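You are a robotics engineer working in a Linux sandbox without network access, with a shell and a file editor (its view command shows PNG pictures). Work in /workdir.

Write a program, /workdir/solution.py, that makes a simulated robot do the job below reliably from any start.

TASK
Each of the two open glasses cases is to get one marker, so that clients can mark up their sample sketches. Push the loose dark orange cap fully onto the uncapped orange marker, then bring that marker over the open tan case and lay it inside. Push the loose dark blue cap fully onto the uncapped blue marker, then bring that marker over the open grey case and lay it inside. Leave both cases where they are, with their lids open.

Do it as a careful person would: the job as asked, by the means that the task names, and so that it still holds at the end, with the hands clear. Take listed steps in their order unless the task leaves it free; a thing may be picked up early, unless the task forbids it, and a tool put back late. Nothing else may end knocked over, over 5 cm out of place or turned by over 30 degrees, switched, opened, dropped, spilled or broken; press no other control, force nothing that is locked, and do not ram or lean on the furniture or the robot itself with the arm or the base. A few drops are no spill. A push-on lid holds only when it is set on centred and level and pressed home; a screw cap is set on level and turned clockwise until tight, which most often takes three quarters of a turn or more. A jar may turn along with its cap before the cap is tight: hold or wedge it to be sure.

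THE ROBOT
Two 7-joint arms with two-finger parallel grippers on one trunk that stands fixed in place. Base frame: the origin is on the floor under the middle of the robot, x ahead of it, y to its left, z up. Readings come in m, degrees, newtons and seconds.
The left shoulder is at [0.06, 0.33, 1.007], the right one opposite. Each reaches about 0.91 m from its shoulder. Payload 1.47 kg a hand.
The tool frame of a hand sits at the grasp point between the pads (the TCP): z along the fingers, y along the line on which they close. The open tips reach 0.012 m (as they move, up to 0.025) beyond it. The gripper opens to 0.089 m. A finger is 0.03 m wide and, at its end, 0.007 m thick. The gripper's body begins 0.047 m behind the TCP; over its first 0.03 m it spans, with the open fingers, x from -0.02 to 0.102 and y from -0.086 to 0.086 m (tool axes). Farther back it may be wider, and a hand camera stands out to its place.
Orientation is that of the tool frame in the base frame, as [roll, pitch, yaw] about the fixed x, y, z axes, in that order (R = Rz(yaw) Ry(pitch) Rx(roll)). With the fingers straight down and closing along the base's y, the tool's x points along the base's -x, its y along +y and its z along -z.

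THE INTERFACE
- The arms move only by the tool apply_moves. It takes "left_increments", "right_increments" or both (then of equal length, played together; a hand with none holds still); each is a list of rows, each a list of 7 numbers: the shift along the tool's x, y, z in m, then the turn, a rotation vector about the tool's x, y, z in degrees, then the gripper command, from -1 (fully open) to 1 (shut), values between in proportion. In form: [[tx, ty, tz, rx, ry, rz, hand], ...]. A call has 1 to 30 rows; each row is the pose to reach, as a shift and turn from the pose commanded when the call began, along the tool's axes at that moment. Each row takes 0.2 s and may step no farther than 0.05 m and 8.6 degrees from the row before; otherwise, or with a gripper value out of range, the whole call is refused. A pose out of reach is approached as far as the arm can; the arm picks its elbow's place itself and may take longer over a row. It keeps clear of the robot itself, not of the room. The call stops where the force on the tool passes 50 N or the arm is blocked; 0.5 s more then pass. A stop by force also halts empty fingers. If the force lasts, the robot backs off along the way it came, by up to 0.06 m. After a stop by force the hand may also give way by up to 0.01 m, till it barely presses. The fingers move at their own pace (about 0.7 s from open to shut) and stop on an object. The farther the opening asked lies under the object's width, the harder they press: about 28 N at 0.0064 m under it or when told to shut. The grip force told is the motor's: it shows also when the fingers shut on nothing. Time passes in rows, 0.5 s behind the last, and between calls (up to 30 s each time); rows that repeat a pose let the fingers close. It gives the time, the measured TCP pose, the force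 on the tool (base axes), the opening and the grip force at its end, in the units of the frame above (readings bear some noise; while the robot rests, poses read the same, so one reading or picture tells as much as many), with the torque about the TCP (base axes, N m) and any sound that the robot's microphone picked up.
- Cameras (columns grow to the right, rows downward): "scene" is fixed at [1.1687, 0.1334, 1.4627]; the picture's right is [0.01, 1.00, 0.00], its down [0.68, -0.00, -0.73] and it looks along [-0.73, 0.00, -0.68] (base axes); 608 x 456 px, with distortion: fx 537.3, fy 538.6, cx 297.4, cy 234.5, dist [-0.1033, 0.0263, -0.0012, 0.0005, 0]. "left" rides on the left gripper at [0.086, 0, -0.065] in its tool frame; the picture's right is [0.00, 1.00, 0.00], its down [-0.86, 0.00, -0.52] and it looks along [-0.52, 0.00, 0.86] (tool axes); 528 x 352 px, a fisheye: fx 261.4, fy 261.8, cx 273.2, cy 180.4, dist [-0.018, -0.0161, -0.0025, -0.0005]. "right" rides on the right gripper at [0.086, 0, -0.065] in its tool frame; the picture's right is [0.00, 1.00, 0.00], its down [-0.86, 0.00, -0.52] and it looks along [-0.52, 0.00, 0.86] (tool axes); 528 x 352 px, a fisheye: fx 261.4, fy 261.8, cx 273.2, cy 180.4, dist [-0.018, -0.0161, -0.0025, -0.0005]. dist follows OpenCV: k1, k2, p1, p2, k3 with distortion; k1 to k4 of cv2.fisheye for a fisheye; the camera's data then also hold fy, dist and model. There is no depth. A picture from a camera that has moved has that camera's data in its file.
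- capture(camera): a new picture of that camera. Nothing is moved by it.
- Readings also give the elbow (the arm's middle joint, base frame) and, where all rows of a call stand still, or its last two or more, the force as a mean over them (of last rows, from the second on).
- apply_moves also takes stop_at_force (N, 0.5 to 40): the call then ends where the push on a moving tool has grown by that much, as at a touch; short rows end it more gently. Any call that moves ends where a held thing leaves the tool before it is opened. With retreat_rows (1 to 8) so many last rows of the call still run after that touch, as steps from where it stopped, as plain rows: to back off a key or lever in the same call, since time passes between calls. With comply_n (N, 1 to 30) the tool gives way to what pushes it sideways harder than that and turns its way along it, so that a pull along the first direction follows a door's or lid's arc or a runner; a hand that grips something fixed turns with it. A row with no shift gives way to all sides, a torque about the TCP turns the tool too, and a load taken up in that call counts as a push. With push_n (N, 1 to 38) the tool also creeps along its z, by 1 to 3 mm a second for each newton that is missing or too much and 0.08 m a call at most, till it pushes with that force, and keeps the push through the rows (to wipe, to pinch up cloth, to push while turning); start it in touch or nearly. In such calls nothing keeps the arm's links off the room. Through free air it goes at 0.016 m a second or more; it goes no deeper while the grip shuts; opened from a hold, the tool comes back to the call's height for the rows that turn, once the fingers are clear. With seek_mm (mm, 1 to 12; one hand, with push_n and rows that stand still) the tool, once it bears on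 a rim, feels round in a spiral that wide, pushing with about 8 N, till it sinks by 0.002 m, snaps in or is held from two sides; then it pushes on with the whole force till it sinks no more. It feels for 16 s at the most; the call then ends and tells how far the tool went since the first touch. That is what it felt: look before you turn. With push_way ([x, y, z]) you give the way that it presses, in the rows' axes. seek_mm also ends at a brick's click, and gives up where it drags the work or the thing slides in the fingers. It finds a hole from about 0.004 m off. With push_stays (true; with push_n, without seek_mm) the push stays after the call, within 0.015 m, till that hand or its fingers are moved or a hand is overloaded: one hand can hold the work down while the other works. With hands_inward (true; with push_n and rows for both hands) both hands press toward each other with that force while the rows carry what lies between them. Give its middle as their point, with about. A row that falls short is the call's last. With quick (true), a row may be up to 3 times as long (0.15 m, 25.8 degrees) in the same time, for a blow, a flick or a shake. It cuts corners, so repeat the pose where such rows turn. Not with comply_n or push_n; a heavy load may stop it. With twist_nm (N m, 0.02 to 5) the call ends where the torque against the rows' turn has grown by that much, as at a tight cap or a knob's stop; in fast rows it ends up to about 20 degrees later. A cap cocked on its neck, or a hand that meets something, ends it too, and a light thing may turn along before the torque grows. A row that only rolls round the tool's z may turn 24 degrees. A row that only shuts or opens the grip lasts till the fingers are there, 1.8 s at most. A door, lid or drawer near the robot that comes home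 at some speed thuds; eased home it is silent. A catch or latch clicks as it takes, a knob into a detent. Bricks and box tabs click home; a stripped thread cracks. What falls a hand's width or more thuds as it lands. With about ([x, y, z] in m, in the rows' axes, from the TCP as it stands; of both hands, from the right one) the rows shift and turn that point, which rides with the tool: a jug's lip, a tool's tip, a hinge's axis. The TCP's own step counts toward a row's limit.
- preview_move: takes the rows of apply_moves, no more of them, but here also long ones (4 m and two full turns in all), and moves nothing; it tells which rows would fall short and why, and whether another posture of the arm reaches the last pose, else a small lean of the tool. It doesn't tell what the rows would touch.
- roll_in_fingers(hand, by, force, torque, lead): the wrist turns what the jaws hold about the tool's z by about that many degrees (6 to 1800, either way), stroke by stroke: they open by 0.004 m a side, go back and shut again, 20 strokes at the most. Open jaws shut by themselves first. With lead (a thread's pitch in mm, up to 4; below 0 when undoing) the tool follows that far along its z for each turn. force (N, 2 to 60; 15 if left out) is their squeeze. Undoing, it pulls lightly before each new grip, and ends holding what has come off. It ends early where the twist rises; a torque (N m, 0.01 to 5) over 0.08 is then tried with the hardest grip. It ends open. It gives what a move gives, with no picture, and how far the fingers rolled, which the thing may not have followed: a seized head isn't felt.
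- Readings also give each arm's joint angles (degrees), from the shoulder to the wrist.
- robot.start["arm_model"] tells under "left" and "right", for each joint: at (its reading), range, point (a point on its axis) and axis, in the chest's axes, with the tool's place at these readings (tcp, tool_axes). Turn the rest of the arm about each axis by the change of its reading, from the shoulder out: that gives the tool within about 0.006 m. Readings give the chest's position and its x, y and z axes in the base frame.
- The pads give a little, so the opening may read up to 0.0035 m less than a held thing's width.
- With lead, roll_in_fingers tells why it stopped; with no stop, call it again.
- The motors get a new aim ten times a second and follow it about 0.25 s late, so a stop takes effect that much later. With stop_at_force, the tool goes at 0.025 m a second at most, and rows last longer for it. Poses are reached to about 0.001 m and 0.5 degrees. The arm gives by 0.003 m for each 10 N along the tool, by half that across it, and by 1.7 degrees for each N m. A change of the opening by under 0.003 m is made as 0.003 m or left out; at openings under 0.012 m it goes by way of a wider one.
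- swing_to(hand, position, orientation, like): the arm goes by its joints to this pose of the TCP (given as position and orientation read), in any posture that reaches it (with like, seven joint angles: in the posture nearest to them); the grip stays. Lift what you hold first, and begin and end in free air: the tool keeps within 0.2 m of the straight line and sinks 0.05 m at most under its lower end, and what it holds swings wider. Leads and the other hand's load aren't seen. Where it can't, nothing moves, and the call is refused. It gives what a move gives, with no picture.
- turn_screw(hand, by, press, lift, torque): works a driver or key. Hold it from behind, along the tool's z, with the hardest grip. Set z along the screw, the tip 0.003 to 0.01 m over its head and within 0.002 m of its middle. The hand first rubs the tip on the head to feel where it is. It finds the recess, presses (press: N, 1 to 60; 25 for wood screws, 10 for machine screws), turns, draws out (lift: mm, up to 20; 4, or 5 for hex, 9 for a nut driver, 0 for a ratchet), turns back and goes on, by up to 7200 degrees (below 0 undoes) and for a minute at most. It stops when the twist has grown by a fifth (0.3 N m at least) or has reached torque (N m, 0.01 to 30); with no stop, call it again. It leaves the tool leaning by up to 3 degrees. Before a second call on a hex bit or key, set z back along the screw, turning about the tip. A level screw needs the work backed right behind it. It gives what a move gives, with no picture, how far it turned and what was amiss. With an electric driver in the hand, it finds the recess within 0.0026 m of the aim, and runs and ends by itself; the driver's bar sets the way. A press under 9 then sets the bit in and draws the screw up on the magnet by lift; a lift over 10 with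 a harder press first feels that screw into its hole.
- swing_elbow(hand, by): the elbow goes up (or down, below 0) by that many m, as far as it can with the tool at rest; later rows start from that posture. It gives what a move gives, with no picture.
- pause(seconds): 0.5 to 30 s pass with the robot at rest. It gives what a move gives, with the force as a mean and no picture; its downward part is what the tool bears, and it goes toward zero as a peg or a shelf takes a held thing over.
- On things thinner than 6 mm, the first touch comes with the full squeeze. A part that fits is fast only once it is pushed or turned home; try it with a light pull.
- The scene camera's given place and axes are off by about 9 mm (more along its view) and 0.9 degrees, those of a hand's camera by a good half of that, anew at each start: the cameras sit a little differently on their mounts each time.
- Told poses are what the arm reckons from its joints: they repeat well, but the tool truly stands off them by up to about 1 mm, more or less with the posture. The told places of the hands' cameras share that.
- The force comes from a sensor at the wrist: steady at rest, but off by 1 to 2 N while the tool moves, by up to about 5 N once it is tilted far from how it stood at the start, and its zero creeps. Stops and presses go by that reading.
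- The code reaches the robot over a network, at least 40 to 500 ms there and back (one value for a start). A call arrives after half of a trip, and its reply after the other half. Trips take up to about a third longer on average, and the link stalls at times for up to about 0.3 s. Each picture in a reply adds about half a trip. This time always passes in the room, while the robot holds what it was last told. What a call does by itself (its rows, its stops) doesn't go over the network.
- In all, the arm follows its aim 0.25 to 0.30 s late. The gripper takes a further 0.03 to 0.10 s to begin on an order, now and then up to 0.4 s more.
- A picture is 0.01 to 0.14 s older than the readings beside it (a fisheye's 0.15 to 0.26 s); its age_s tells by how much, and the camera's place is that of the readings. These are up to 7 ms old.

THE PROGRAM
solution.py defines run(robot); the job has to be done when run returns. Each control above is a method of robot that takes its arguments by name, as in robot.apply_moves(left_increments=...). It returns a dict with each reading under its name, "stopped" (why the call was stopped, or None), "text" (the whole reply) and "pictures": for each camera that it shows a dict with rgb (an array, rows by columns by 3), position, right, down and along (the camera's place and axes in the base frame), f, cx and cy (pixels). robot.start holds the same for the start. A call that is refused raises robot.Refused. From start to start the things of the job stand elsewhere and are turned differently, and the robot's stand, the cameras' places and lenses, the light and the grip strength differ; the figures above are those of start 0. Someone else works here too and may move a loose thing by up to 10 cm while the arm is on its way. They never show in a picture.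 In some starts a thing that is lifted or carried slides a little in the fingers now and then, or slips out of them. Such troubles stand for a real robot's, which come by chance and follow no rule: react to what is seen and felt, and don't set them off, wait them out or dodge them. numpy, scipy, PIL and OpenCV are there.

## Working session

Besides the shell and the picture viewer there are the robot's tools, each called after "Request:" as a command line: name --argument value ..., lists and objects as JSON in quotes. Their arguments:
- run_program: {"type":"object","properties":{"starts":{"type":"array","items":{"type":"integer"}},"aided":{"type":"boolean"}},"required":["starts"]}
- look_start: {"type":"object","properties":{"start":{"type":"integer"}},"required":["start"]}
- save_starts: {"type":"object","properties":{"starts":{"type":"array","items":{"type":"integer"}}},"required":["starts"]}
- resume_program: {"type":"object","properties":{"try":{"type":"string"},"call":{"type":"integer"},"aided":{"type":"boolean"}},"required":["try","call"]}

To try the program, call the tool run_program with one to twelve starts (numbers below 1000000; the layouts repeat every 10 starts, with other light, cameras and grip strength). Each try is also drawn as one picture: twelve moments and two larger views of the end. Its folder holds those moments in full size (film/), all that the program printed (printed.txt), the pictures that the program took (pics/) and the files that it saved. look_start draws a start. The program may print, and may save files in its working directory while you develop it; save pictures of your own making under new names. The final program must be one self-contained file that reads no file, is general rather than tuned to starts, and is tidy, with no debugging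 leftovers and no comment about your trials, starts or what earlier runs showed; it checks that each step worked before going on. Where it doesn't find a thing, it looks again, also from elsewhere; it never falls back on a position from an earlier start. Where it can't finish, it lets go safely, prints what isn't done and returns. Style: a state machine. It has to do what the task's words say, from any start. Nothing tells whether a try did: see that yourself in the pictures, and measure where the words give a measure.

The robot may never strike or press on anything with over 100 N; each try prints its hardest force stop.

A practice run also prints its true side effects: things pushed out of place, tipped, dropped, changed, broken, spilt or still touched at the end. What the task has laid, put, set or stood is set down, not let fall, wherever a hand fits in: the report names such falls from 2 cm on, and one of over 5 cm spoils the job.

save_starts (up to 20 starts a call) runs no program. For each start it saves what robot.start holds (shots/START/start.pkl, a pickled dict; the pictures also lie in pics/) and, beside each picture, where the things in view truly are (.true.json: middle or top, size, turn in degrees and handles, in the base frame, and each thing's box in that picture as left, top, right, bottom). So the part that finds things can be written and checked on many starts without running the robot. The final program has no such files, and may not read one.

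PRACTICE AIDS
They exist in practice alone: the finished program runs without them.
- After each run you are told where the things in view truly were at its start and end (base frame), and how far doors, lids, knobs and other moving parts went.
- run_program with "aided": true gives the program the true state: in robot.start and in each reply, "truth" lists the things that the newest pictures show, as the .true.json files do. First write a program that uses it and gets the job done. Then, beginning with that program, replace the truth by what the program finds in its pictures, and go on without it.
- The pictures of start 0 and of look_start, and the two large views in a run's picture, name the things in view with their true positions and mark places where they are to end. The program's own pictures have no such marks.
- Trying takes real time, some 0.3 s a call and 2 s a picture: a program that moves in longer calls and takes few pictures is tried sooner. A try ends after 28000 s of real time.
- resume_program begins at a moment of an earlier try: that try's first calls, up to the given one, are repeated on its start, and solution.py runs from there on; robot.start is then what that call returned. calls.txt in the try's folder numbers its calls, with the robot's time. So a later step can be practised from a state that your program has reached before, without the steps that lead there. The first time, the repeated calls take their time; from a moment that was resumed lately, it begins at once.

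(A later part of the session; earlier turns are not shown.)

```bash
cd /workdir && cat src/70_machine.py
```

```text
# ---------------------------------------------------------------- the job

class Machine:
    """Each state is a method that does one step, checks it and returns the next state."""

    def __init__(self, robot):
        self.arms, self.world = Arms(robot), World()
        self.eyes = Eyes(self.arms, self.world)
        self.planner = Planner(self.arms, self.world)
        self.done, self.skipped, self.laid = [], [], set()
        self.visits = Counter()
        self.task = None

    def run(self):
        state = self.survey
        while state:
            self.visits[self.job, state.__name__] += 1
            if self.visits[self.job, state.__name__] > VISITS.get(state.__name__, np.inf):
                state = self.give_up
            state = self.step(state)

    def step(self, state):
        try:
            return state()
        except self.arms.robot.Refused as refusal:
            print("A call was refused:", refusal)
            self.arms.rest()
            return None if state == self.finish else self.decide

    # ---- the job in hand

    @property
    def job(self):
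        return next((job for job in JOBS if job not in self.done + self.skipped), None)

    @property
    def case(self):
        return self.world.cases.get(self.job[1])

    @property
    def marker_hand(self):
        return min(HANDS, key=lambda hand: np.linalg.norm(self.case.middle - self.arms.shoulder[hand]))

    def missing(self):
        """Names of the things that the job needs and whose place isn't known."""
        colour, case = self.job
        marker = self.world.part((colour, "marker"))
        names = [] if marker else [colour + " marker"]
        if not (marker and marker.kind == "capped") and not self.world.part((colour, "cap")):
            names.append(colour + " cap")
        return names + ([] if self.case else [case + " case"])

    # ---- moves that several states use

    def travel(self, hand, target):
        self.arms.raise_elbow(hand)
        for _ in range(2):
            way = self.planner.route(hand, target)
            if way is None:
                return False
            step = 0.016 if self.world.held[hand] else 0.03
            if not self.arms.move(hand, *way, step=step) and not self.grips_hold():
                return False
            if np.linalg.norm(self.arms.tool(hand)[:3, 3] - target[:3, 3]) < 0.004:
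                return self.grips_hold()
        return False

    def grips_hold(self):
        """False, with the belief put right, if a held thing has left the fingers."""
        lost = [hand for hand in HANDS if self.world.held[hand] and self.arms.width(hand) < LEAST_GRIP]
        for hand in lost:
            print(f"The {self.world.held[hand].colour} {self.world.held[hand].kind} slipped out of the {hand} hand.")
            self.world.held[hand] = None
            self.arms.rest(2.0)
        return not lost

    def park(self, hand):
        """Get the hand out of the other's way, over bare table if it holds something."""
        here, load = self.arms.tool(hand), self.world.held[hand]
        if OUTWARD[hand] * here[1, 3] > 0.28 and here[2, 3] > self.world.table + 0.12:
            return True
        spots = [np.array([x, OUTWARD[hand] * y, self.world.table + 0.16])
                 for y in (0.32, 0.40, 0.48) for x in self.world.centre[0] + np.array([-0.03, 0.05, -0.1, 0.12])]
        spots.sort(key=lambda spot: bool(load) and any(c.covers(spot, 0.05) for c in self.world.cases.values()))
        for spot in spots:
            target = pose(spot, hand_axes(0))
            if self.planner.effort(hand, target) < 1 and self.travel(hand, target):
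                return True
            if load and not self.world.held[hand]:
                break
        return False

    def pinch(self, hand, key, suits=None):
        """Hover over a loose part, look again, go down and shut the fingers; the grasp if it holds."""
        if not self.park(OTHER[hand]):
            return None
        for _ in range(4):
            believed = self.world.loose[key]
            for grasp in itertools.islice(filter(suits, self.planner.grasps(hand, believed)), 0, 40, 4):
                if self.arms.opening[hand] != grasp.opening:
                    self.arms.set_opening(hand, grasp.opening)
                if self.travel(hand, grasp.hover):
                    break
            else:
                return None
            self.eyes.update([self.eyes.look(hand)])
            if key not in self.world.loose:
                return None
            if separation(believed, self.world.loose[key]) < 0.003:
                break
        else:
            return None
        part = self.world.loose[key]
        target = displacement(believed, part) @ grasp.pose
        self.arms.move(hand, shifted(grasp.hover, target[:3, 3] - grasp.pose[:3, 3]))
        arrived = self.arms.move(hand, target, step=0.005, stop_at_force=7)
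        if arrived or np.linalg.norm(self.arms.tool(hand)[:3, 3] - target[:3, 3]) < 0.0025:
            if arrived:
                self.arms.trim(hand, target)
            else:
                self.arms.nudge(hand, UP * 0.0008)
            self.eyes.update([self.eyes.look(hand)])
            if key in self.world.loose and separation(part, self.world.loose[key]) < 0.004:
                self.arms.set_opening(hand, 0.0)
                if LEAST_GRIP < self.arms.width(hand) < 2 * RADIUS + 0.003:
                    self.world.held[hand] = centred(self.world.loose.pop(key).moved(inverse(self.arms.tool(hand))))
                    return grasp
                print(f"The {hand} hand missed the {key[0]} {key[1]}.")
                self.arms.set_opening(hand, grasp.opening)
        self.arms.move(hand, grasp.hover, step=0.012)
        self.eyes.update([self.eyes.look(hand)])
        return None

    def let_go(self, hand):
        part = self.world.held[hand].moved(self.arms.tool(hand))
        axis = unit(part.axis * [1, 1, 0])
        middle = np.array([*part.middle[:2], self.world.floor(part.middle) + RADIUS])
        self.arms.set_opening(hand, RELEASE_OPENING)
        self.world.held[hand] = None
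        self.world.loose[World.key(part)] = replace(part, frame=pose(middle - axis * part.length / 2, axes_from(axis, UP)))

    def lookouts(self, around=None):
        """Hands and poses from which to look over the table, first around a given point."""
        spots = [] if around is None else [(around[0], around[1], 0.17), (around[0], around[1], 0.27)]
        x = self.world.centre[0]
        spots += [(x + dx, y, 0.25) for dx in (-0.03, 0.12) for y in (0.0, 0.18, -0.18, 0.40, -0.40)]
        for x, y, height in spots:
            spot = np.array([x, y, self.world.table + height])
            for hand in sorted(HANDS, key=lambda h: (bool(self.world.held[h]), -OUTWARD[h] * y)):
                ahead = bearing(spot - self.arms.shoulder[hand])
                targets = [pose(spot - heading(ahead) * back, hand_axes(ahead, pitch))
                           for back, pitch in ((0.04, 20), (0.08, 30), (0.14, 35))]
                target = next((t for t in targets if self.planner.effort(hand, t) < 1.5), None)
                if target is not None:
                    yield hand, target
                    break

    def look_from(self, hand, target):
        if self.park(OTHER[hand]) and self.travel(hand, target):
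            if not self.world.held[hand] and self.arms.width(hand) < 0.06:
                self.arms.set_opening(hand, FULL_OPENING)
            self.eyes.update([self.eyes.look(hand)])
            return True
        return False

    # ---- states

    def survey(self):
        """Look over the table with both hands; calibrate the cameras and find the things."""
        views = [self.eyes.view(hand, self.arms.robot.start["pictures"][hand]) for hand in HANDS]
        for x, y, z, yaw, pitch in SURVEY_POSES:
            paths = {hand: self.arms.path(hand, [pose([x, y * OUTWARD[hand], z], hand_axes(yaw * OUTWARD[hand], pitch))])
                     for hand in HANDS}
            self.arms.play(paths, rest=3)
            views += [self.eyes.look(hand) for hand in HANDS]
        self.eyes.calibrate(views)
        self.eyes.update(views)
        middles = [part.middle for part in self.world.loose.values()]
        self.world.centre = np.mean(middles or [self.arms.tool(hand)[:3, 3] for hand in HANDS], axis=0)
        self.world.front = self.world.centre[0] - 0.16
        return self.decide

    def decide(self):
        """Pick the next step from what is held and what lies where."""
        self.grips_hold()
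        if self.job is None:
            return self.finish
        for hand, part in self.world.held.items():
            if part:
                self.task = hand
                ready = part.kind == "capped" and self.case and hand == self.marker_hand
                return self.lay if ready else self.set_down
        if self.missing():
            return self.search
        marker, cap = (self.world.loose.get((self.job[0], name)) for name in ("marker", "cap"))
        if marker.kind == "capped":
            return self.fetch(marker, self.marker_hand)
        depth = depth_in(marker, cap)
        if depth is not None and depth > CATCH_DEPTH:
            if self.planner.pushers(marker, MARKER_LENGTH + CAP_LENGTH - depth, 0.002):
                return self.press_home
            return self.fetch(marker, self.marker_hand)
        if not self.planner.workable(marker):
            return self.fetch(marker, self.marker_hand)
        if depth is not None and depth > -2.5 * LINE_UP_GAP:
            return self.slip_on
        return self.fetch(cap, cap_side(marker))

    def fetch(self, part, hand):
        """Take the part with this hand or, if that one can't get at it, with the other."""
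        if next(self.planner.grasps(hand, part), None) is None:
            hand = OTHER[hand]
        self.task = hand, World.key(part)
        return self.take

    def search(self):
        """Look again, from more places, for whatever the job lacks."""
        for hand, target in self.lookouts(self.eyes.last_seen(self.missing()[0])):
            self.look_from(hand, target)
            if not self.missing():
                break
        return self.decide

    def take(self):
        """Pinch a loose part and lift it."""
        hand, key = self.task
        grasp = self.pinch(hand, key)
        if grasp:
            carry = self.arms.tool(hand) @ inverse(grasp.pose)
            self.arms.move(hand, *(carry @ p for p in grasp.lift), step=0.012)
        return self.decide

    def set_down(self):
        """Put a held part on the table; a cap is laid on its side."""
        hand = self.task
        self.park(OTHER[hand])
        self.eyes.check_grip(hand)
        for tool in itertools.islice(self.planner.set_downs(hand), 8):
            if self.travel(hand, shifted(tool, UP * 0.02)):
                self.eyes.check_grip(hand)
                if self.arms.move(hand, shifted(tool, UP * 0.009), step=0.004, stop_at_force=5):
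                    self.arms.move(hand, tool, step=0.002, stop_at_force=4)
                if self.grips_hold():
                    self.let_go(hand)
                    self.arms.nudge(hand, UP * 0.045, step=0.01)
                    self.eyes.update([self.eyes.look(hand)])
                break
            if not self.world.held[hand]:
                break
        return self.decide

    def slip_on(self):
        """Pinch the cap where it lies before the nib and slide it on along the table."""
        key = self.job[0], "marker"
        marker = self.world.loose[key]
        hand = cap_side(marker)
        if not self.pinch(hand, (self.job[0], "cap"), lambda g: self.planner.stroke_is_clear(hand, g.pose, marker, 0.002)):
            return self.decide
        level = self.arms.tool(hand)[2, 3]

        def slide(depth, aside, up):
            marker, cap = self.world.loose[key], self.world.held[hand].moved(self.arms.tool(hand))
            mouth = marker.at(MARKER_LENGTH - depth) + cross(UP, marker.axis) * aside
            swing = turn(UP * wrap(bearing(marker.axis) - bearing(cap.axis)))
            target = pose(mouth, swing) @ pose(-cap.at(0.0)) @ self.arms.tool(hand)
            target[2, 3] = level + 0.0002 + up
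            self.arms.move(hand, target, step=0.003)
            self.arms.trim(hand, target)

        for offset in PROBES:
            for depth in (-0.004, 0.004, CATCH_DEPTH + 0.004):
                if not self.grips_hold() or key not in self.world.loose:
                    break
                before = self.world.loose[key]
                slide(depth, *offset)
                self.eyes.update([self.eyes.look(hand)])
                if key not in self.world.loose or separation(before, self.world.loose[key]) > 0.004:
                    break
            else:
                slide(LOOSE_DEPTH, *offset)
                break
        if self.grips_hold():
            self.let_go(hand)
        self.arms.nudge(hand, UP * 0.045, step=0.01)
        self.eyes.update([self.eyes.look(hand)])
        return self.decide

    def press_home(self):
        """Squeeze the marker end to end between the shut hands till the cap snaps on."""
        colour = self.job[0]
        marker, cap = (self.world.loose[colour, name] for name in ("marker", "cap"))
        length = (cap.at(CAP_LENGTH) - marker.at(0.0)) @ marker.axis
        tools = self.planner.pushers(marker, length, 0.002)
        for hand in (cap_side(marker), OTHER[cap_side(marker)]):
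            self.arms.set_opening(hand, 0.0)
            if not self.travel(hand, shifted(tools[hand], UP * 0.03)):
                return self.decide
        self.eyes.update([self.eyes.look(hand) for hand in HANDS])
        now = self.world.loose.get((colour, "marker"))
        if not now or separation(marker, now) > 0.003:
            return self.decide
        if all(self.arms.move(hand, tools[hand], step=0.004, stop_at_force=6) for hand in HANDS):
            if self.squeeze(-np.sign(marker.axis[1]) * marker.axis, length + 2 * PUSH_GAP - LENGTH["capped"]):
                del self.world.loose[colour, "cap"]
                self.world.loose[colour, "marker"] = replace(marker, kind="capped")
        self.arms.play({hand: self.arms.path(hand, [shifted(self.arms.tool(hand), UP * 0.045)], 0.01) for hand in HANDS})
        self.park(OTHER[self.marker_hand])
        self.arms.set_opening(self.marker_hand, 0.038)
        self.eyes.update([self.eyes.look(self.marker_hand)])
        return self.decide

    def squeeze(self, way, slack):
        """Push harder step by step; True if the cap snaps, or has gone all the way under the most force."""
        def close_in(step):
            self.arms.play({hand: self.arms.path(hand, [shifted(self.arms.tool(hand), way * OUTWARD[hand] * step)], 0.002)
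                            for hand in HANDS})
            span = (self.arms.tool("right") - self.arms.tool("left"))[:3, 3] @ way
            return np.array([-span, (self.arms.force("right") - self.arms.force("left")) @ way / 2])

        start = close_in(0.0)
        seated, closed, push = False, 0.0, 0.0
        for _ in range(32):
            closed, push = close_in(0.002 if push < MOST_PUSH - 4 else 0.001) - start
            snapped = "snap" in self.arms.reading.get("heard", "")
            if snapped or push > MOST_PUSH or closed > slack + 0.015 or self.arms.reading["stopped"]:
                seated = snapped or (push > MOST_PUSH and abs(closed - slack) < 0.006)
                break
        print("   closed %.1f of %.1f push %.1f" % (1000 * closed, 1000 * slack, push))
        tight = closed
        for _ in range(10):
            closed, push = close_in(-0.002 - max(push, 0) / 3000) - start
            if closed < tight - 0.006:
                break
        return seated

    def lay(self):
        """Bring the capped marker over its case, look, and lay it inside."""
        hand, colour = self.marker_hand, self.job[0]
        if not self.park(OTHER[hand]) or not self.world.held[hand]:
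            return self.decide
        self.eyes.check_grip(hand)
        start = None
        for _ in range(4):
            believed, load = self.case, self.world.held[hand]
            for laying in itertools.islice(self.planner.layings(hand, believed, start), 0, 24, 3):
                if self.travel(hand, laying.hover):
                    break
                if not self.world.held[hand]:
                    return self.decide
            else:
                self.task = hand
                return self.set_down
            self.eyes.check_grip(hand)
            self.eyes.update([self.eyes.look(hand)])
            if not self.case:
                return self.decide
            start = self.arms.tool(hand)
            if separation(believed, self.case) < 0.004 and separation(load, self.world.held[hand]) < 0.004:
                break
        laying = next(self.planner.layings(hand, self.case, start), None)
        if laying is None or not self.travel(hand, laying.steps[0]):
            return self.decide
        self.arms.move(hand, *laying.steps[1:], step=0.004, stop_at_force=6)
        if not self.grips_hold():
            return self.decide
        if self.arms.tool(hand)[2, 3] > laying.steps[-1][2, 3] + 0.004:
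            self.arms.move(hand, laying.hover, step=0.01)
            return self.decide
        self.let_go(hand)
        self.laid.add(colour)
        self.arms.move(hand, laying.leave, step=0.012)
        return self.confirm

    def confirm(self):
        """See that the capped marker lies on the floor of its case."""
        colour = self.job[0]
        self.eyes.update([self.eyes.look(self.marker_hand)])
        if self.missing():
            self.search()
        marker = self.world.loose.get((colour, "marker"))
        if marker and self.case and marker.kind == "capped" and lies_in(marker, self.case):
            self.done.append(self.job)
        return self.decide

    def give_up(self):
        """Leave this job, with nothing in the hands."""
        for hand in HANDS:
            if self.world.held[hand]:
                self.task = hand
                self.set_down()
        if self.job is None:
            return self.finish
        self.skipped.append(self.job)
        return self.decide

    def finish(self):
        for hand in HANDS:
            self.park(hand)
        for colour, case in JOBS:
            if (colour, case) not in self.done:
                print(f"Not done: the {colour} marker does not lie capped in the {case} case.")
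        if len(self.done) == len(JOBS):
            print("Both markers are capped and lie in their cases.")
        return None


def run(robot):
    Machine(robot).run()
```

```bash
cd /workdir && cat src/40_view.py src/45_fit.py
```

```text
# ---------------------------------------------------------------- pictures

def blur(image, sigma):
    return cv2.GaussianBlur(image, (0, 0), sigma)


def ramp(values, zero, one):
    return np.clip((values - zero) / (one - zero), 0, 1)


def disc(radius):
    return cv2.getStructuringElement(cv2.MORPH_ELLIPSE, (2 * radius + 1,) * 2)


def plane(low, high, spacing, height):
    """A level grid of points."""
    xs, ys = (np.arange(a, b, spacing, dtype=np.float32) for a, b in zip(low, high))
    return np.stack([*np.meshgrid(xs, ys, indexing="ij"), np.full((len(xs), len(ys)), height, np.float32)], -1)


def sample(image, pixels):
    pixels = np.asarray(pixels, np.float32)
    grid = pixels if pixels.ndim == 3 else pixels[None]
    values = cv2.remap(image, grid[..., 0], grid[..., 1], cv2.INTER_LINEAR, borderMode=cv2.BORDER_REPLICATE)
    return values if pixels.ndim == 3 else values[0]


class View:
    """A hand camera's picture, with the camera's pose and the hands that block it."""

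    def __init__(self, picture, hand, tool, blockers):
        self.hand, self.tool, self.blockers = hand, tool, blockers
        self.rgb = picture["rgb"].astype(np.float32)
        self.focal = np.array([picture["f"], picture["fy"]])
        self.centre = np.array([picture["cx"], picture["cy"]])
        self.bend = np.asarray(picture["dist"], float)
        left, _, right = np.linalg.svd(np.array([picture[k] for k in ("right", "down", "along")]).T)
        self.frame = pose(picture["position"], left @ right)
        red, green, blue = cv2.split(blur(self.rgb, 1.0) + 1)
        wood = (red > 35) & (green > 0.40 * red) & (green < 0.82 * red) & (blue < 0.52 * red)
        self.wood = cv2.erode(wood.astype(np.float32), disc(3))

    @property
    def eye(self):
        return self.frame[:3, 3]

    def mounted(self, mount):
        """Place the camera by its pose in the tool frame."""
        self.frame = self.tool @ mount
        return self

    def tell_colours(self, wood):
        """Rate every pixel for each paint, with the table's wood as the measure of the light."""
        smooth = blur(self.rgb, 0.8)
        red, green, blue = cv2.split(smooth * (WOOD / wood).astype(np.float32) + 3)
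        warmth, hue = (red - blue) / (red + blue), (green - blue) / np.maximum(red - blue, 8)
        warm = ramp(warmth, 0.22, 0.36)
        clipped = ramp(smooth[..., 0], 236, 250) * ramp(warmth, 0.36, 0.46) * ramp(hue, 0.56, 0.48)
        neutral = ramp(abs(warmth - 0.03), 0.22, 0.12)
        paint = {
            "orange": np.maximum(warm * ramp(hue, 0.44, 0.38) * ramp(red, 135, 185), clipped),
            "dark orange": warm * ramp(hue, 0.39, 0.31) * ramp(red, 185, 145),
            "blue": ramp(warmth, -0.2, -0.4) * ramp(blue, 55, 90),
            "dark blue": ramp(warmth, -0.06, -0.2) * ramp(green, 95, 65),
            "white": ramp(abs(warmth - 0.08), 0.3, 0.17) * ramp(green, 95, 135),
            "lining": neutral * ramp(red, 62, 40)}
        self.paint = np.stack([paint[name] for name in PAINTS], -1).astype(np.float32)
        self.warmth, self.tone = warmth, np.sqrt(blur(self.rgb, 0.6) + 4) @ TONE_AXES
        red, green, blue = (np.log(channel + 6) for channel in (red, green, blue))
        self.tint = np.stack([(red - green - 0.6 * (green - blue)) / 0.10, (blue - red) / 0.35, green / 0.3, 0 * red], -1)
        self.hands = np.zeros_like(red)
        for box in self.blockers:
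            pixels = self.project(box.surface(0.02))
            if self.inside(pixels).any():
                cv2.fillConvexPoly(self.hands, cv2.convexHull(pixels.astype(np.int32)), 1.0)
        return self

    def project(self, points):
        local = (points - self.eye) @ self.frame[:3, :3]
        off = np.hypot(local[..., 0], local[..., 1]) + 1e-12
        angle = np.minimum(np.arctan2(off, local[..., 2]), 1.3)
        bent = angle * np.polyval([*self.bend[3::-1], 1.0], angle * angle)
        return self.centre + self.focal * local[..., :2] * (bent / off)[..., None]

    def inside(self, pixels, border=3):
        size = np.array(self.rgb.shape[1::-1])
        lit = np.linalg.norm((pixels - self.centre) / self.focal, axis=-1) < 0.96
        return lit & ((pixels >= border) & (pixels < size - 1 - border)).all(-1)

    def shows(self, points, boxes=(), margin=0.001):
        seen = self.inside(self.project(points))
        for box in (*self.blockers, *boxes):
            seen &= ~box.hides(self.eye, points, margin)
        return seen

    def steep(self, points, least=0.5):
        """Which of the points are looked down on, not seen at a grazing angle."""
        rays = points - self.eye
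        return -rays[..., 2] > least * np.linalg.norm(rays, axis=-1)


def grain(view, grid, sigma):
    """The table's grain as one view shows it on a grid, and where it shows it."""
    pixels = view.project(grid)
    valid = (sample(view.wood, pixels) * (view.inside(pixels) & view.steep(grid, 0.55)) > 0.99).astype(np.float32)
    light = np.log(sample(view.rgb, pixels)[..., :2].sum(-1) + 10) * valid
    fine, coarse = (blur(light, s) / (blur(valid, s) + 1e-6) for s in (sigma, 4 * sigma))
    return fine - coarse, cv2.erode(valid, disc(int(2 * sigma))) > 0


def grain_slopes(view, points, gx, gy):
    """How the grain seen at the points changes with the camera's pose and the table's height."""
    rays = points - view.eye
    slope = np.stack([gx, gy, -(gx * rays[:, 0] + gy * rays[:, 1]) / rays[:, 2]], -1)
    local = slope @ view.frame[:3, :3]
    return np.hstack([-local, -np.cross(rays @ view.frame[:3, :3], local), slope[:, 2:]])


def finger_errors(views, reach):
    """How far the open fingers' edges show off their places, and the slopes of that by the mount."""
    view, offsets = views[0], np.arange(-reach, reach, 0.0002)
    light = np.log(blur(np.mean([v.rgb.sum(-1) for v in views], axis=0), 0.7) + 40)
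    points, across = [], []
    for side, (start, end) in itertools.product((1, -1), np.array(FINGER_EDGES)):
        line, core = (apply(view.tool, p * [1, side, 1]) for p in (np.linspace(start, end, 5), np.array(FINGER_CORE)))
        normal = unit(cross(line[-1] - line[0], line[0] - view.eye))
        points += list(line)
        across += [normal * np.sign((line[0] - core) @ normal)] * len(line)
    points, across = np.array(points), np.array(across)
    rise = np.gradient(sample(light, view.project(points[:, None] + across[:, None] * offsets[:, None])), axis=1)
    rise = np.maximum(rise, 1e-4) ** 6
    local = across @ view.frame[:3, :3]
    return rise @ offsets / rise.sum(1), np.hstack([local, np.cross((points - view.eye) @ view.frame[:3, :3], local)])


def calibrate(views, doubt):
    """The cameras' mount errors and the table's height that put the fingers in place and make the grain agree.

    The unknowns are the height, six for each mount, and six for the arm's own small error in each view.
    """
    spreads = [doubt] + ([0.005] * 3 + [0.01] * 3) * 2 + ([0.0004] * 3 + [0.0012] * 3) * len(views)
    unknowns, prior = np.zeros(len(spreads)), np.diag(1 / np.array(spreads) ** 2)
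    pick = np.eye(len(spreads))
    mounts = {"left": pick[1:7], "right": pick[7:13]}
    picks = {view: np.vstack([mounts[view.hand] + pick[13 + 6 * k:19 + 6 * k], pick[:1]]) for k, view in enumerate(views)}
    told = {view.hand: inverse(view.tool) @ view.frame for view in views}
    for spacing, sigma, reach in [(0.004, 1.3, 0.014)] * 6 + [(0.002, 1.0, 0.005)] * 4 + [(0.0012, 1.0, 0.002)] * 2:
        terms = []
        for hand in HANDS:
            own = [view.mounted(told[hand] @ twisted(mounts[hand] @ unknowns)) for view in views if view.hand == hand]
            error, slopes = finger_errors(own, reach)
            terms.append((error, slopes, mounts[hand], max(1.5 * np.median(abs(error)), 0.0001), 2))
            middle = np.mean([view.eye[:2] for view in own], axis=0)
            grid = plane(middle - 0.2, middle + 0.2, spacing, TABLE_HEIGHT + unknowns[0])
            layers = [(view, *grain(view.mounted(told[hand] @ twisted(picks[view] @ unknowns)), grid, sigma)) for view in own]
            for (first, a, valid_a), (second, b, valid_b) in itertools.combinations(layers, 2):
                both = valid_a & valid_b
                if both.sum() > 100:
                    gx, gy = (g[both] for g in np.gradient((a + b) / 2, spacing))
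                    error, slopes = (a - b)[both], [grain_slopes(view, grid[both], gx, gy) for view in (first, second)]
                    terms.append((error, np.hstack(slopes), np.vstack([picks[first], -picks[second]]),
                                  1.5 * np.median(abs(error)), 12 * sigma ** 2))
        normal, gradient = prior.copy(), -prior @ unknowns
        for error, slopes, columns, spread, repeats in terms:
            weight = 1 / (1 + (error / (2 * spread)) ** 2) / (repeats * spread ** 2)
            normal += columns.T @ (slopes.T @ (slopes * weight[:, None])) @ columns
            gradient -= columns.T @ (slopes.T @ (weight * error))
        unknowns += np.linalg.solve(normal, gradient)
    return {hand: told[hand] @ twisted(mounts[hand] @ unknowns) for hand in HANDS}, TABLE_HEIGHT + unknowns[0]


# ---------------------------------------------------------------- outlines

def rim_edges(points, outward, face, eye):
    """For a rim between a side and an end face: the way across it, and which of the two show at each point."""
    rays = points - eye
    across = np.cross(np.cross(face, outward), rays)
    across /= np.linalg.norm(across, axis=1)[:, None] + 1e-12
    face_seen, side_seen = rays @ face < 0, (rays * outward).sum(1) < 0
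    out = np.where(face_seen[:, None], outward, face)
    return across * np.sign((across * out).sum(1))[:, None], face_seen, side_seen


def paint_at(part, station):
    if part.kind == "cap" or (part.kind == "capped" and station > SHOULDER):
        return "dark " + part.colour
    return "white" if BAND[0] < station < BAND[1] else part.colour


def part_edges(part, eye):
    """Groups of (points, ways out, tint within) along a part's edges, in its own frame."""
    profile, facing = part.profile(), bearing(eye)
    tint = REDDER if part.colour == "orange" else COOLER
    breaks = sorted({*profile[:, 0], *(BAND if part.kind != "cap" else ())})
    for low, high in zip(breaks, breaks[1:]):
        first, last = np.interp([low + 1e-6, high - 1e-6], *profile.T)
        slope = (last - first) / (high - low)
        cosine = (first + slope * (eye[2] - low)) / (np.hypot(*eye[:2]) + 1e-9)
        slant = np.linalg.norm(cross(UP, unit(eye - UP * (low + high) / 2)))
        count = int((high - low) * slant / (0.002 if part.kind == "cap" else 0.004)) + 1
        stations = (np.arange(count) + 0.5) / count * (high - low)
        for side in (1, -1) if abs(cosine) < 1 else ():
            radial = heading(facing + side * np.degrees(np.arccos(cosine)))
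            yield (np.outer(first + slope * stations, radial) + np.outer(low + stations, UP),
                   np.tile(unit(radial - slope * UP), (count, 1)),
                   COOLER if paint_at(part, low + stations[0]) == "white" else tint)
    rims = [(0.0, profile[0, 1], -1, False), (part.length, profile[-1, 1], 1, False)]
    if part.kind != "cap":
        rims += [(BAND[0], RADIUS, -1, True), (BAND[1], RADIUS, 1, True), (SHOULDER, RADIUS, 1, part.kind == "capped")]
    for station, radius, way, painted in rims:
        radial = np.array([heading(facing + angle) for angle in range(0, 360, 20 if radius > 0.003 else 60)])
        points = radial * radius + UP * station
        across, face_seen, side_seen = rim_edges(points, radial, UP * way, eye)
        outline = (face_seen != side_seen) & (not painted) & (station != SHOULDER)
        crease = side_seen if painted else (face_seen | side_seen) & ~outline
        yield points[outline], across[outline], tint
        if painted:
            across *= np.sign(across[:, 2:] * way)
        yield points[crease], across[crease], LIGHTER if painted else PLAIN


@lru_cache(maxsize=None)
def rounded(half, corner):
    """Points round a rectangle with round corners, and the way out at each."""
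    a, b = np.subtract(half, corner)
    spots = [((x, side * b), 90 * side) for x in np.linspace(-a, a, 14) for side in (1, -1)]
    spots += [((side * a, y), 90 - 90 * side) for y in np.linspace(-b, b, 9) for side in (1, -1)]
    spots += [(np.sign(heading(angle)[:2]) * (a, b), angle) for angle in range(45, 360, 90)]
    outward = np.array([heading(angle) for _, angle in spots])
    return np.array([(*xy, 0.0) for xy, _ in spots]) + corner * outward, outward


def case_edges(case, eye):
    """Groups of (points, ways out, tint within) along the rims of tray and lid, in the case's frame."""
    wall = CASE_OUTER[0] - CASE_INNER[0]
    for frame, face in ((pose(UP * CASE_RIM), UP), (inverse(case.frame) @ case.lid_frame, -UP)):
        for half, corner in ((CASE_INNER, CASE_CORNER), (CASE_OUTER, CASE_CORNER + wall)):
            points, outward = rounded(half, corner)
            across, face_seen, side_seen = rim_edges(points, outward, face, apply(inverse(frame), eye))
            seen, way, tint = (face_seen, -1, LIGHTER) if half == CASE_INNER else (face_seen | side_seen, 1, PLAIN)
            yield apply(frame, points[seen]), way * across[seen] @ frame[:3, :3].T, tint


def patches(thing, eye):
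    """Points that a thing covers as seen from the eye, and the paint expected at each."""
    if isinstance(thing, Case):
        grid = plane((-0.07, -0.024), (0.071, 0.025), 0.016, 0.0).reshape(-1, 3)
        frames = [shifted(thing.frame, UP * CASE_RIM)]
        frames += [thing.lid_frame] if apply(inverse(thing.lid_frame), eye)[2] < -0.02 else []
        points = np.vstack([apply(frame, grid) for frame in frames])
        return points, ["lining"] * len(points)
    stations = np.arange(0.004, thing.length - 0.003, 0.004)
    axis = thing.at(stations)
    aside = unit(cross(thing.axis, thing.middle - eye)) * 0.003
    points = np.vstack([axis + aside, axis - aside])
    rays = eye - points
    return (points + rays * (RADIUS / np.linalg.norm(rays, axis=1))[:, None],
            [paint_at(thing, station) for station in stations] * 2)


@dataclass
class Edges:
    """Points on a thing's edges; per point the size of a pixel and how much like an edge each offset looks."""
    points: np.ndarray
    across: np.ndarray
    pixel: np.ndarray
    response: np.ndarray


def self_hiding(thing, eye):
    behind_lid = isinstance(thing, Case) and apply(inverse(thing.lid_frame), eye)[2] > 0
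    if not behind_lid:
        return []
    lid = thing.lid_box()
    return [Box(lid.frame, lid.half - 0.004)]


def measure(thing, views, boxes, reach):
    """Look across the thing's edges in every view, this many pixels to either side."""
    offsets, found = np.arange(-reach - 3, reach + 4), []
    for view in views:
        groups = list((case_edges if isinstance(thing, Case) else part_edges)(thing, apply(inverse(thing.frame), view.eye)))
        points = apply(thing.frame, np.vstack([group[0] for group in groups]))
        across = np.vstack([group[1] for group in groups]) @ thing.frame[:3, :3].T
        tints = np.array([tint for group, _, tint in groups for _ in group], int)
        seen = view.shows(points, boxes + self_hiding(thing, view.eye))
        if not seen.any():
            continue
        points, across, tints = points[seen], across[seen], tints[seen]
        pixel = np.linalg.norm(points - view.eye, axis=1) / view.focal[0]
        pixels = view.project(points[:, None] + across[:, None] * (pixel[:, None] * offsets)[..., None])
        tones = sample(view.tone, pixels)
        change = np.linalg.norm(tones[:, 4:-2] - tones[:, 2:-4], axis=-1)
        crest = (change / (cv2.dilate(change, np.ones((1, 5))) + 1e-6)) ** 4
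        tint = np.take_along_axis(sample(view.tint, pixels), tints[:, None, None], 2)[..., 0]
        step = cv2.filter2D(tint, -1, np.array([[1, 1, 1, 0, -1, -1, -1]]) / 3)
        step = np.clip(step, 0, 1) * (step / (cv2.dilate(abs(step), np.ones((1, 9))) + 1e-6)) ** 2
        sharp = crest * change ** 2 / (change ** 2 + EDGE_CONTRAST ** 2)
        response = np.where((tints == PLAIN)[:, None], 0.8 * sharp, sharp * (0.3 + 0.3 * step[:, 3:-3]) + 0.4 * step[:, 3:-3])
        found.append((points, across, pixel, response * view.inside(pixels[:, 3:-3])))
    return Edges(*map(np.concatenate, zip(*found))) if found else None


def fit(thing, views, boxes, freedom):
    """Move the thing, by about the twists in the rows of freedom at most, till its edges lie on those seen."""
    moved, dice = np.zeros(len(freedom)), np.random.default_rng(0)
    for spread in (1.0, 0.4, 0.15, None, None):
        nearest = min(np.linalg.norm(thing.middle - view.eye) / view.focal[0] for view in views)
        span = np.linalg.norm(freedom[:, :3], axis=1).max() / nearest
        reach = int(np.clip(2.5 * span * spread, 4, 70)) if spread else 3
        edges = measure(thing, views, boxes, reach)
        if edges is None:
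            break
        levers = np.hstack([edges.across, np.cross(edges.points - thing.middle, edges.across)])
        slopes = levers @ freedom.T / edges.pixel[:, None]
        if spread:
            trials = np.vstack([0 * moved, dice.uniform(-1.5, 1.5, (1500, len(moved))) * spread])
            width = max(0.09 * span * spread, 0.6)
            smooth = cv2.GaussianBlur(edges.response.astype(np.float32), (2 * int(3 * width) + 1, 1), width)
            columns = np.clip(np.rint(trials @ slopes.T).astype(int) + reach, 0, 2 * reach)
            gains = smooth[np.arange(len(slopes)), columns].sum(1) * width
            step = trials[np.argmax(gains - FIT_STIFFNESS * ((moved + trials) ** 2).sum(1))]
        else:
            offsets = np.arange(-reach, reach + 1)
            weights = (edges.response * np.exp(-offsets ** 2 / 4.5)) ** 2
            weight = weights.sum(1)
            error = weights @ offsets / (weight + 1e-6)
            normal = slopes.T @ (slopes * weight[:, None]) + 4 * np.eye(len(moved))
            step = np.linalg.solve(normal, slopes.T @ (weight * error) - 4 * moved)
        thing, moved = thing.moved(pose(thing.middle) @ twisted(step @ freedom) @ pose(-thing.middle)), moved + step
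    return thing


@dataclass
class Match:
    """How well a thing agrees with the views: the share of it in sight, and how its edges and paint fit."""
    thing: object
    shown: float
    edges: float
    paint: float


def judge(thing, views, boxes):
    shown, paints = 0.0, []
    for view in views:
        points, names = patches(thing, view.eye)
        seen = view.shows(points, boxes + self_hiding(thing, view.eye))
        shown = max(shown, seen.mean())
        values = sample(view.paint, view.project(points))[np.arange(len(points)), [PAINTS.index(n) for n in names]]
        paints += list(values[seen])
    edges = measure(thing, views, boxes, 1)
    if edges is None or not paints:
        return Match(thing, 0.0, 0.0, 0.0)
    return Match(thing, shown, (edges.response * (0.8, 1, 0.8)).max(1).mean(), np.mean(paints))
```

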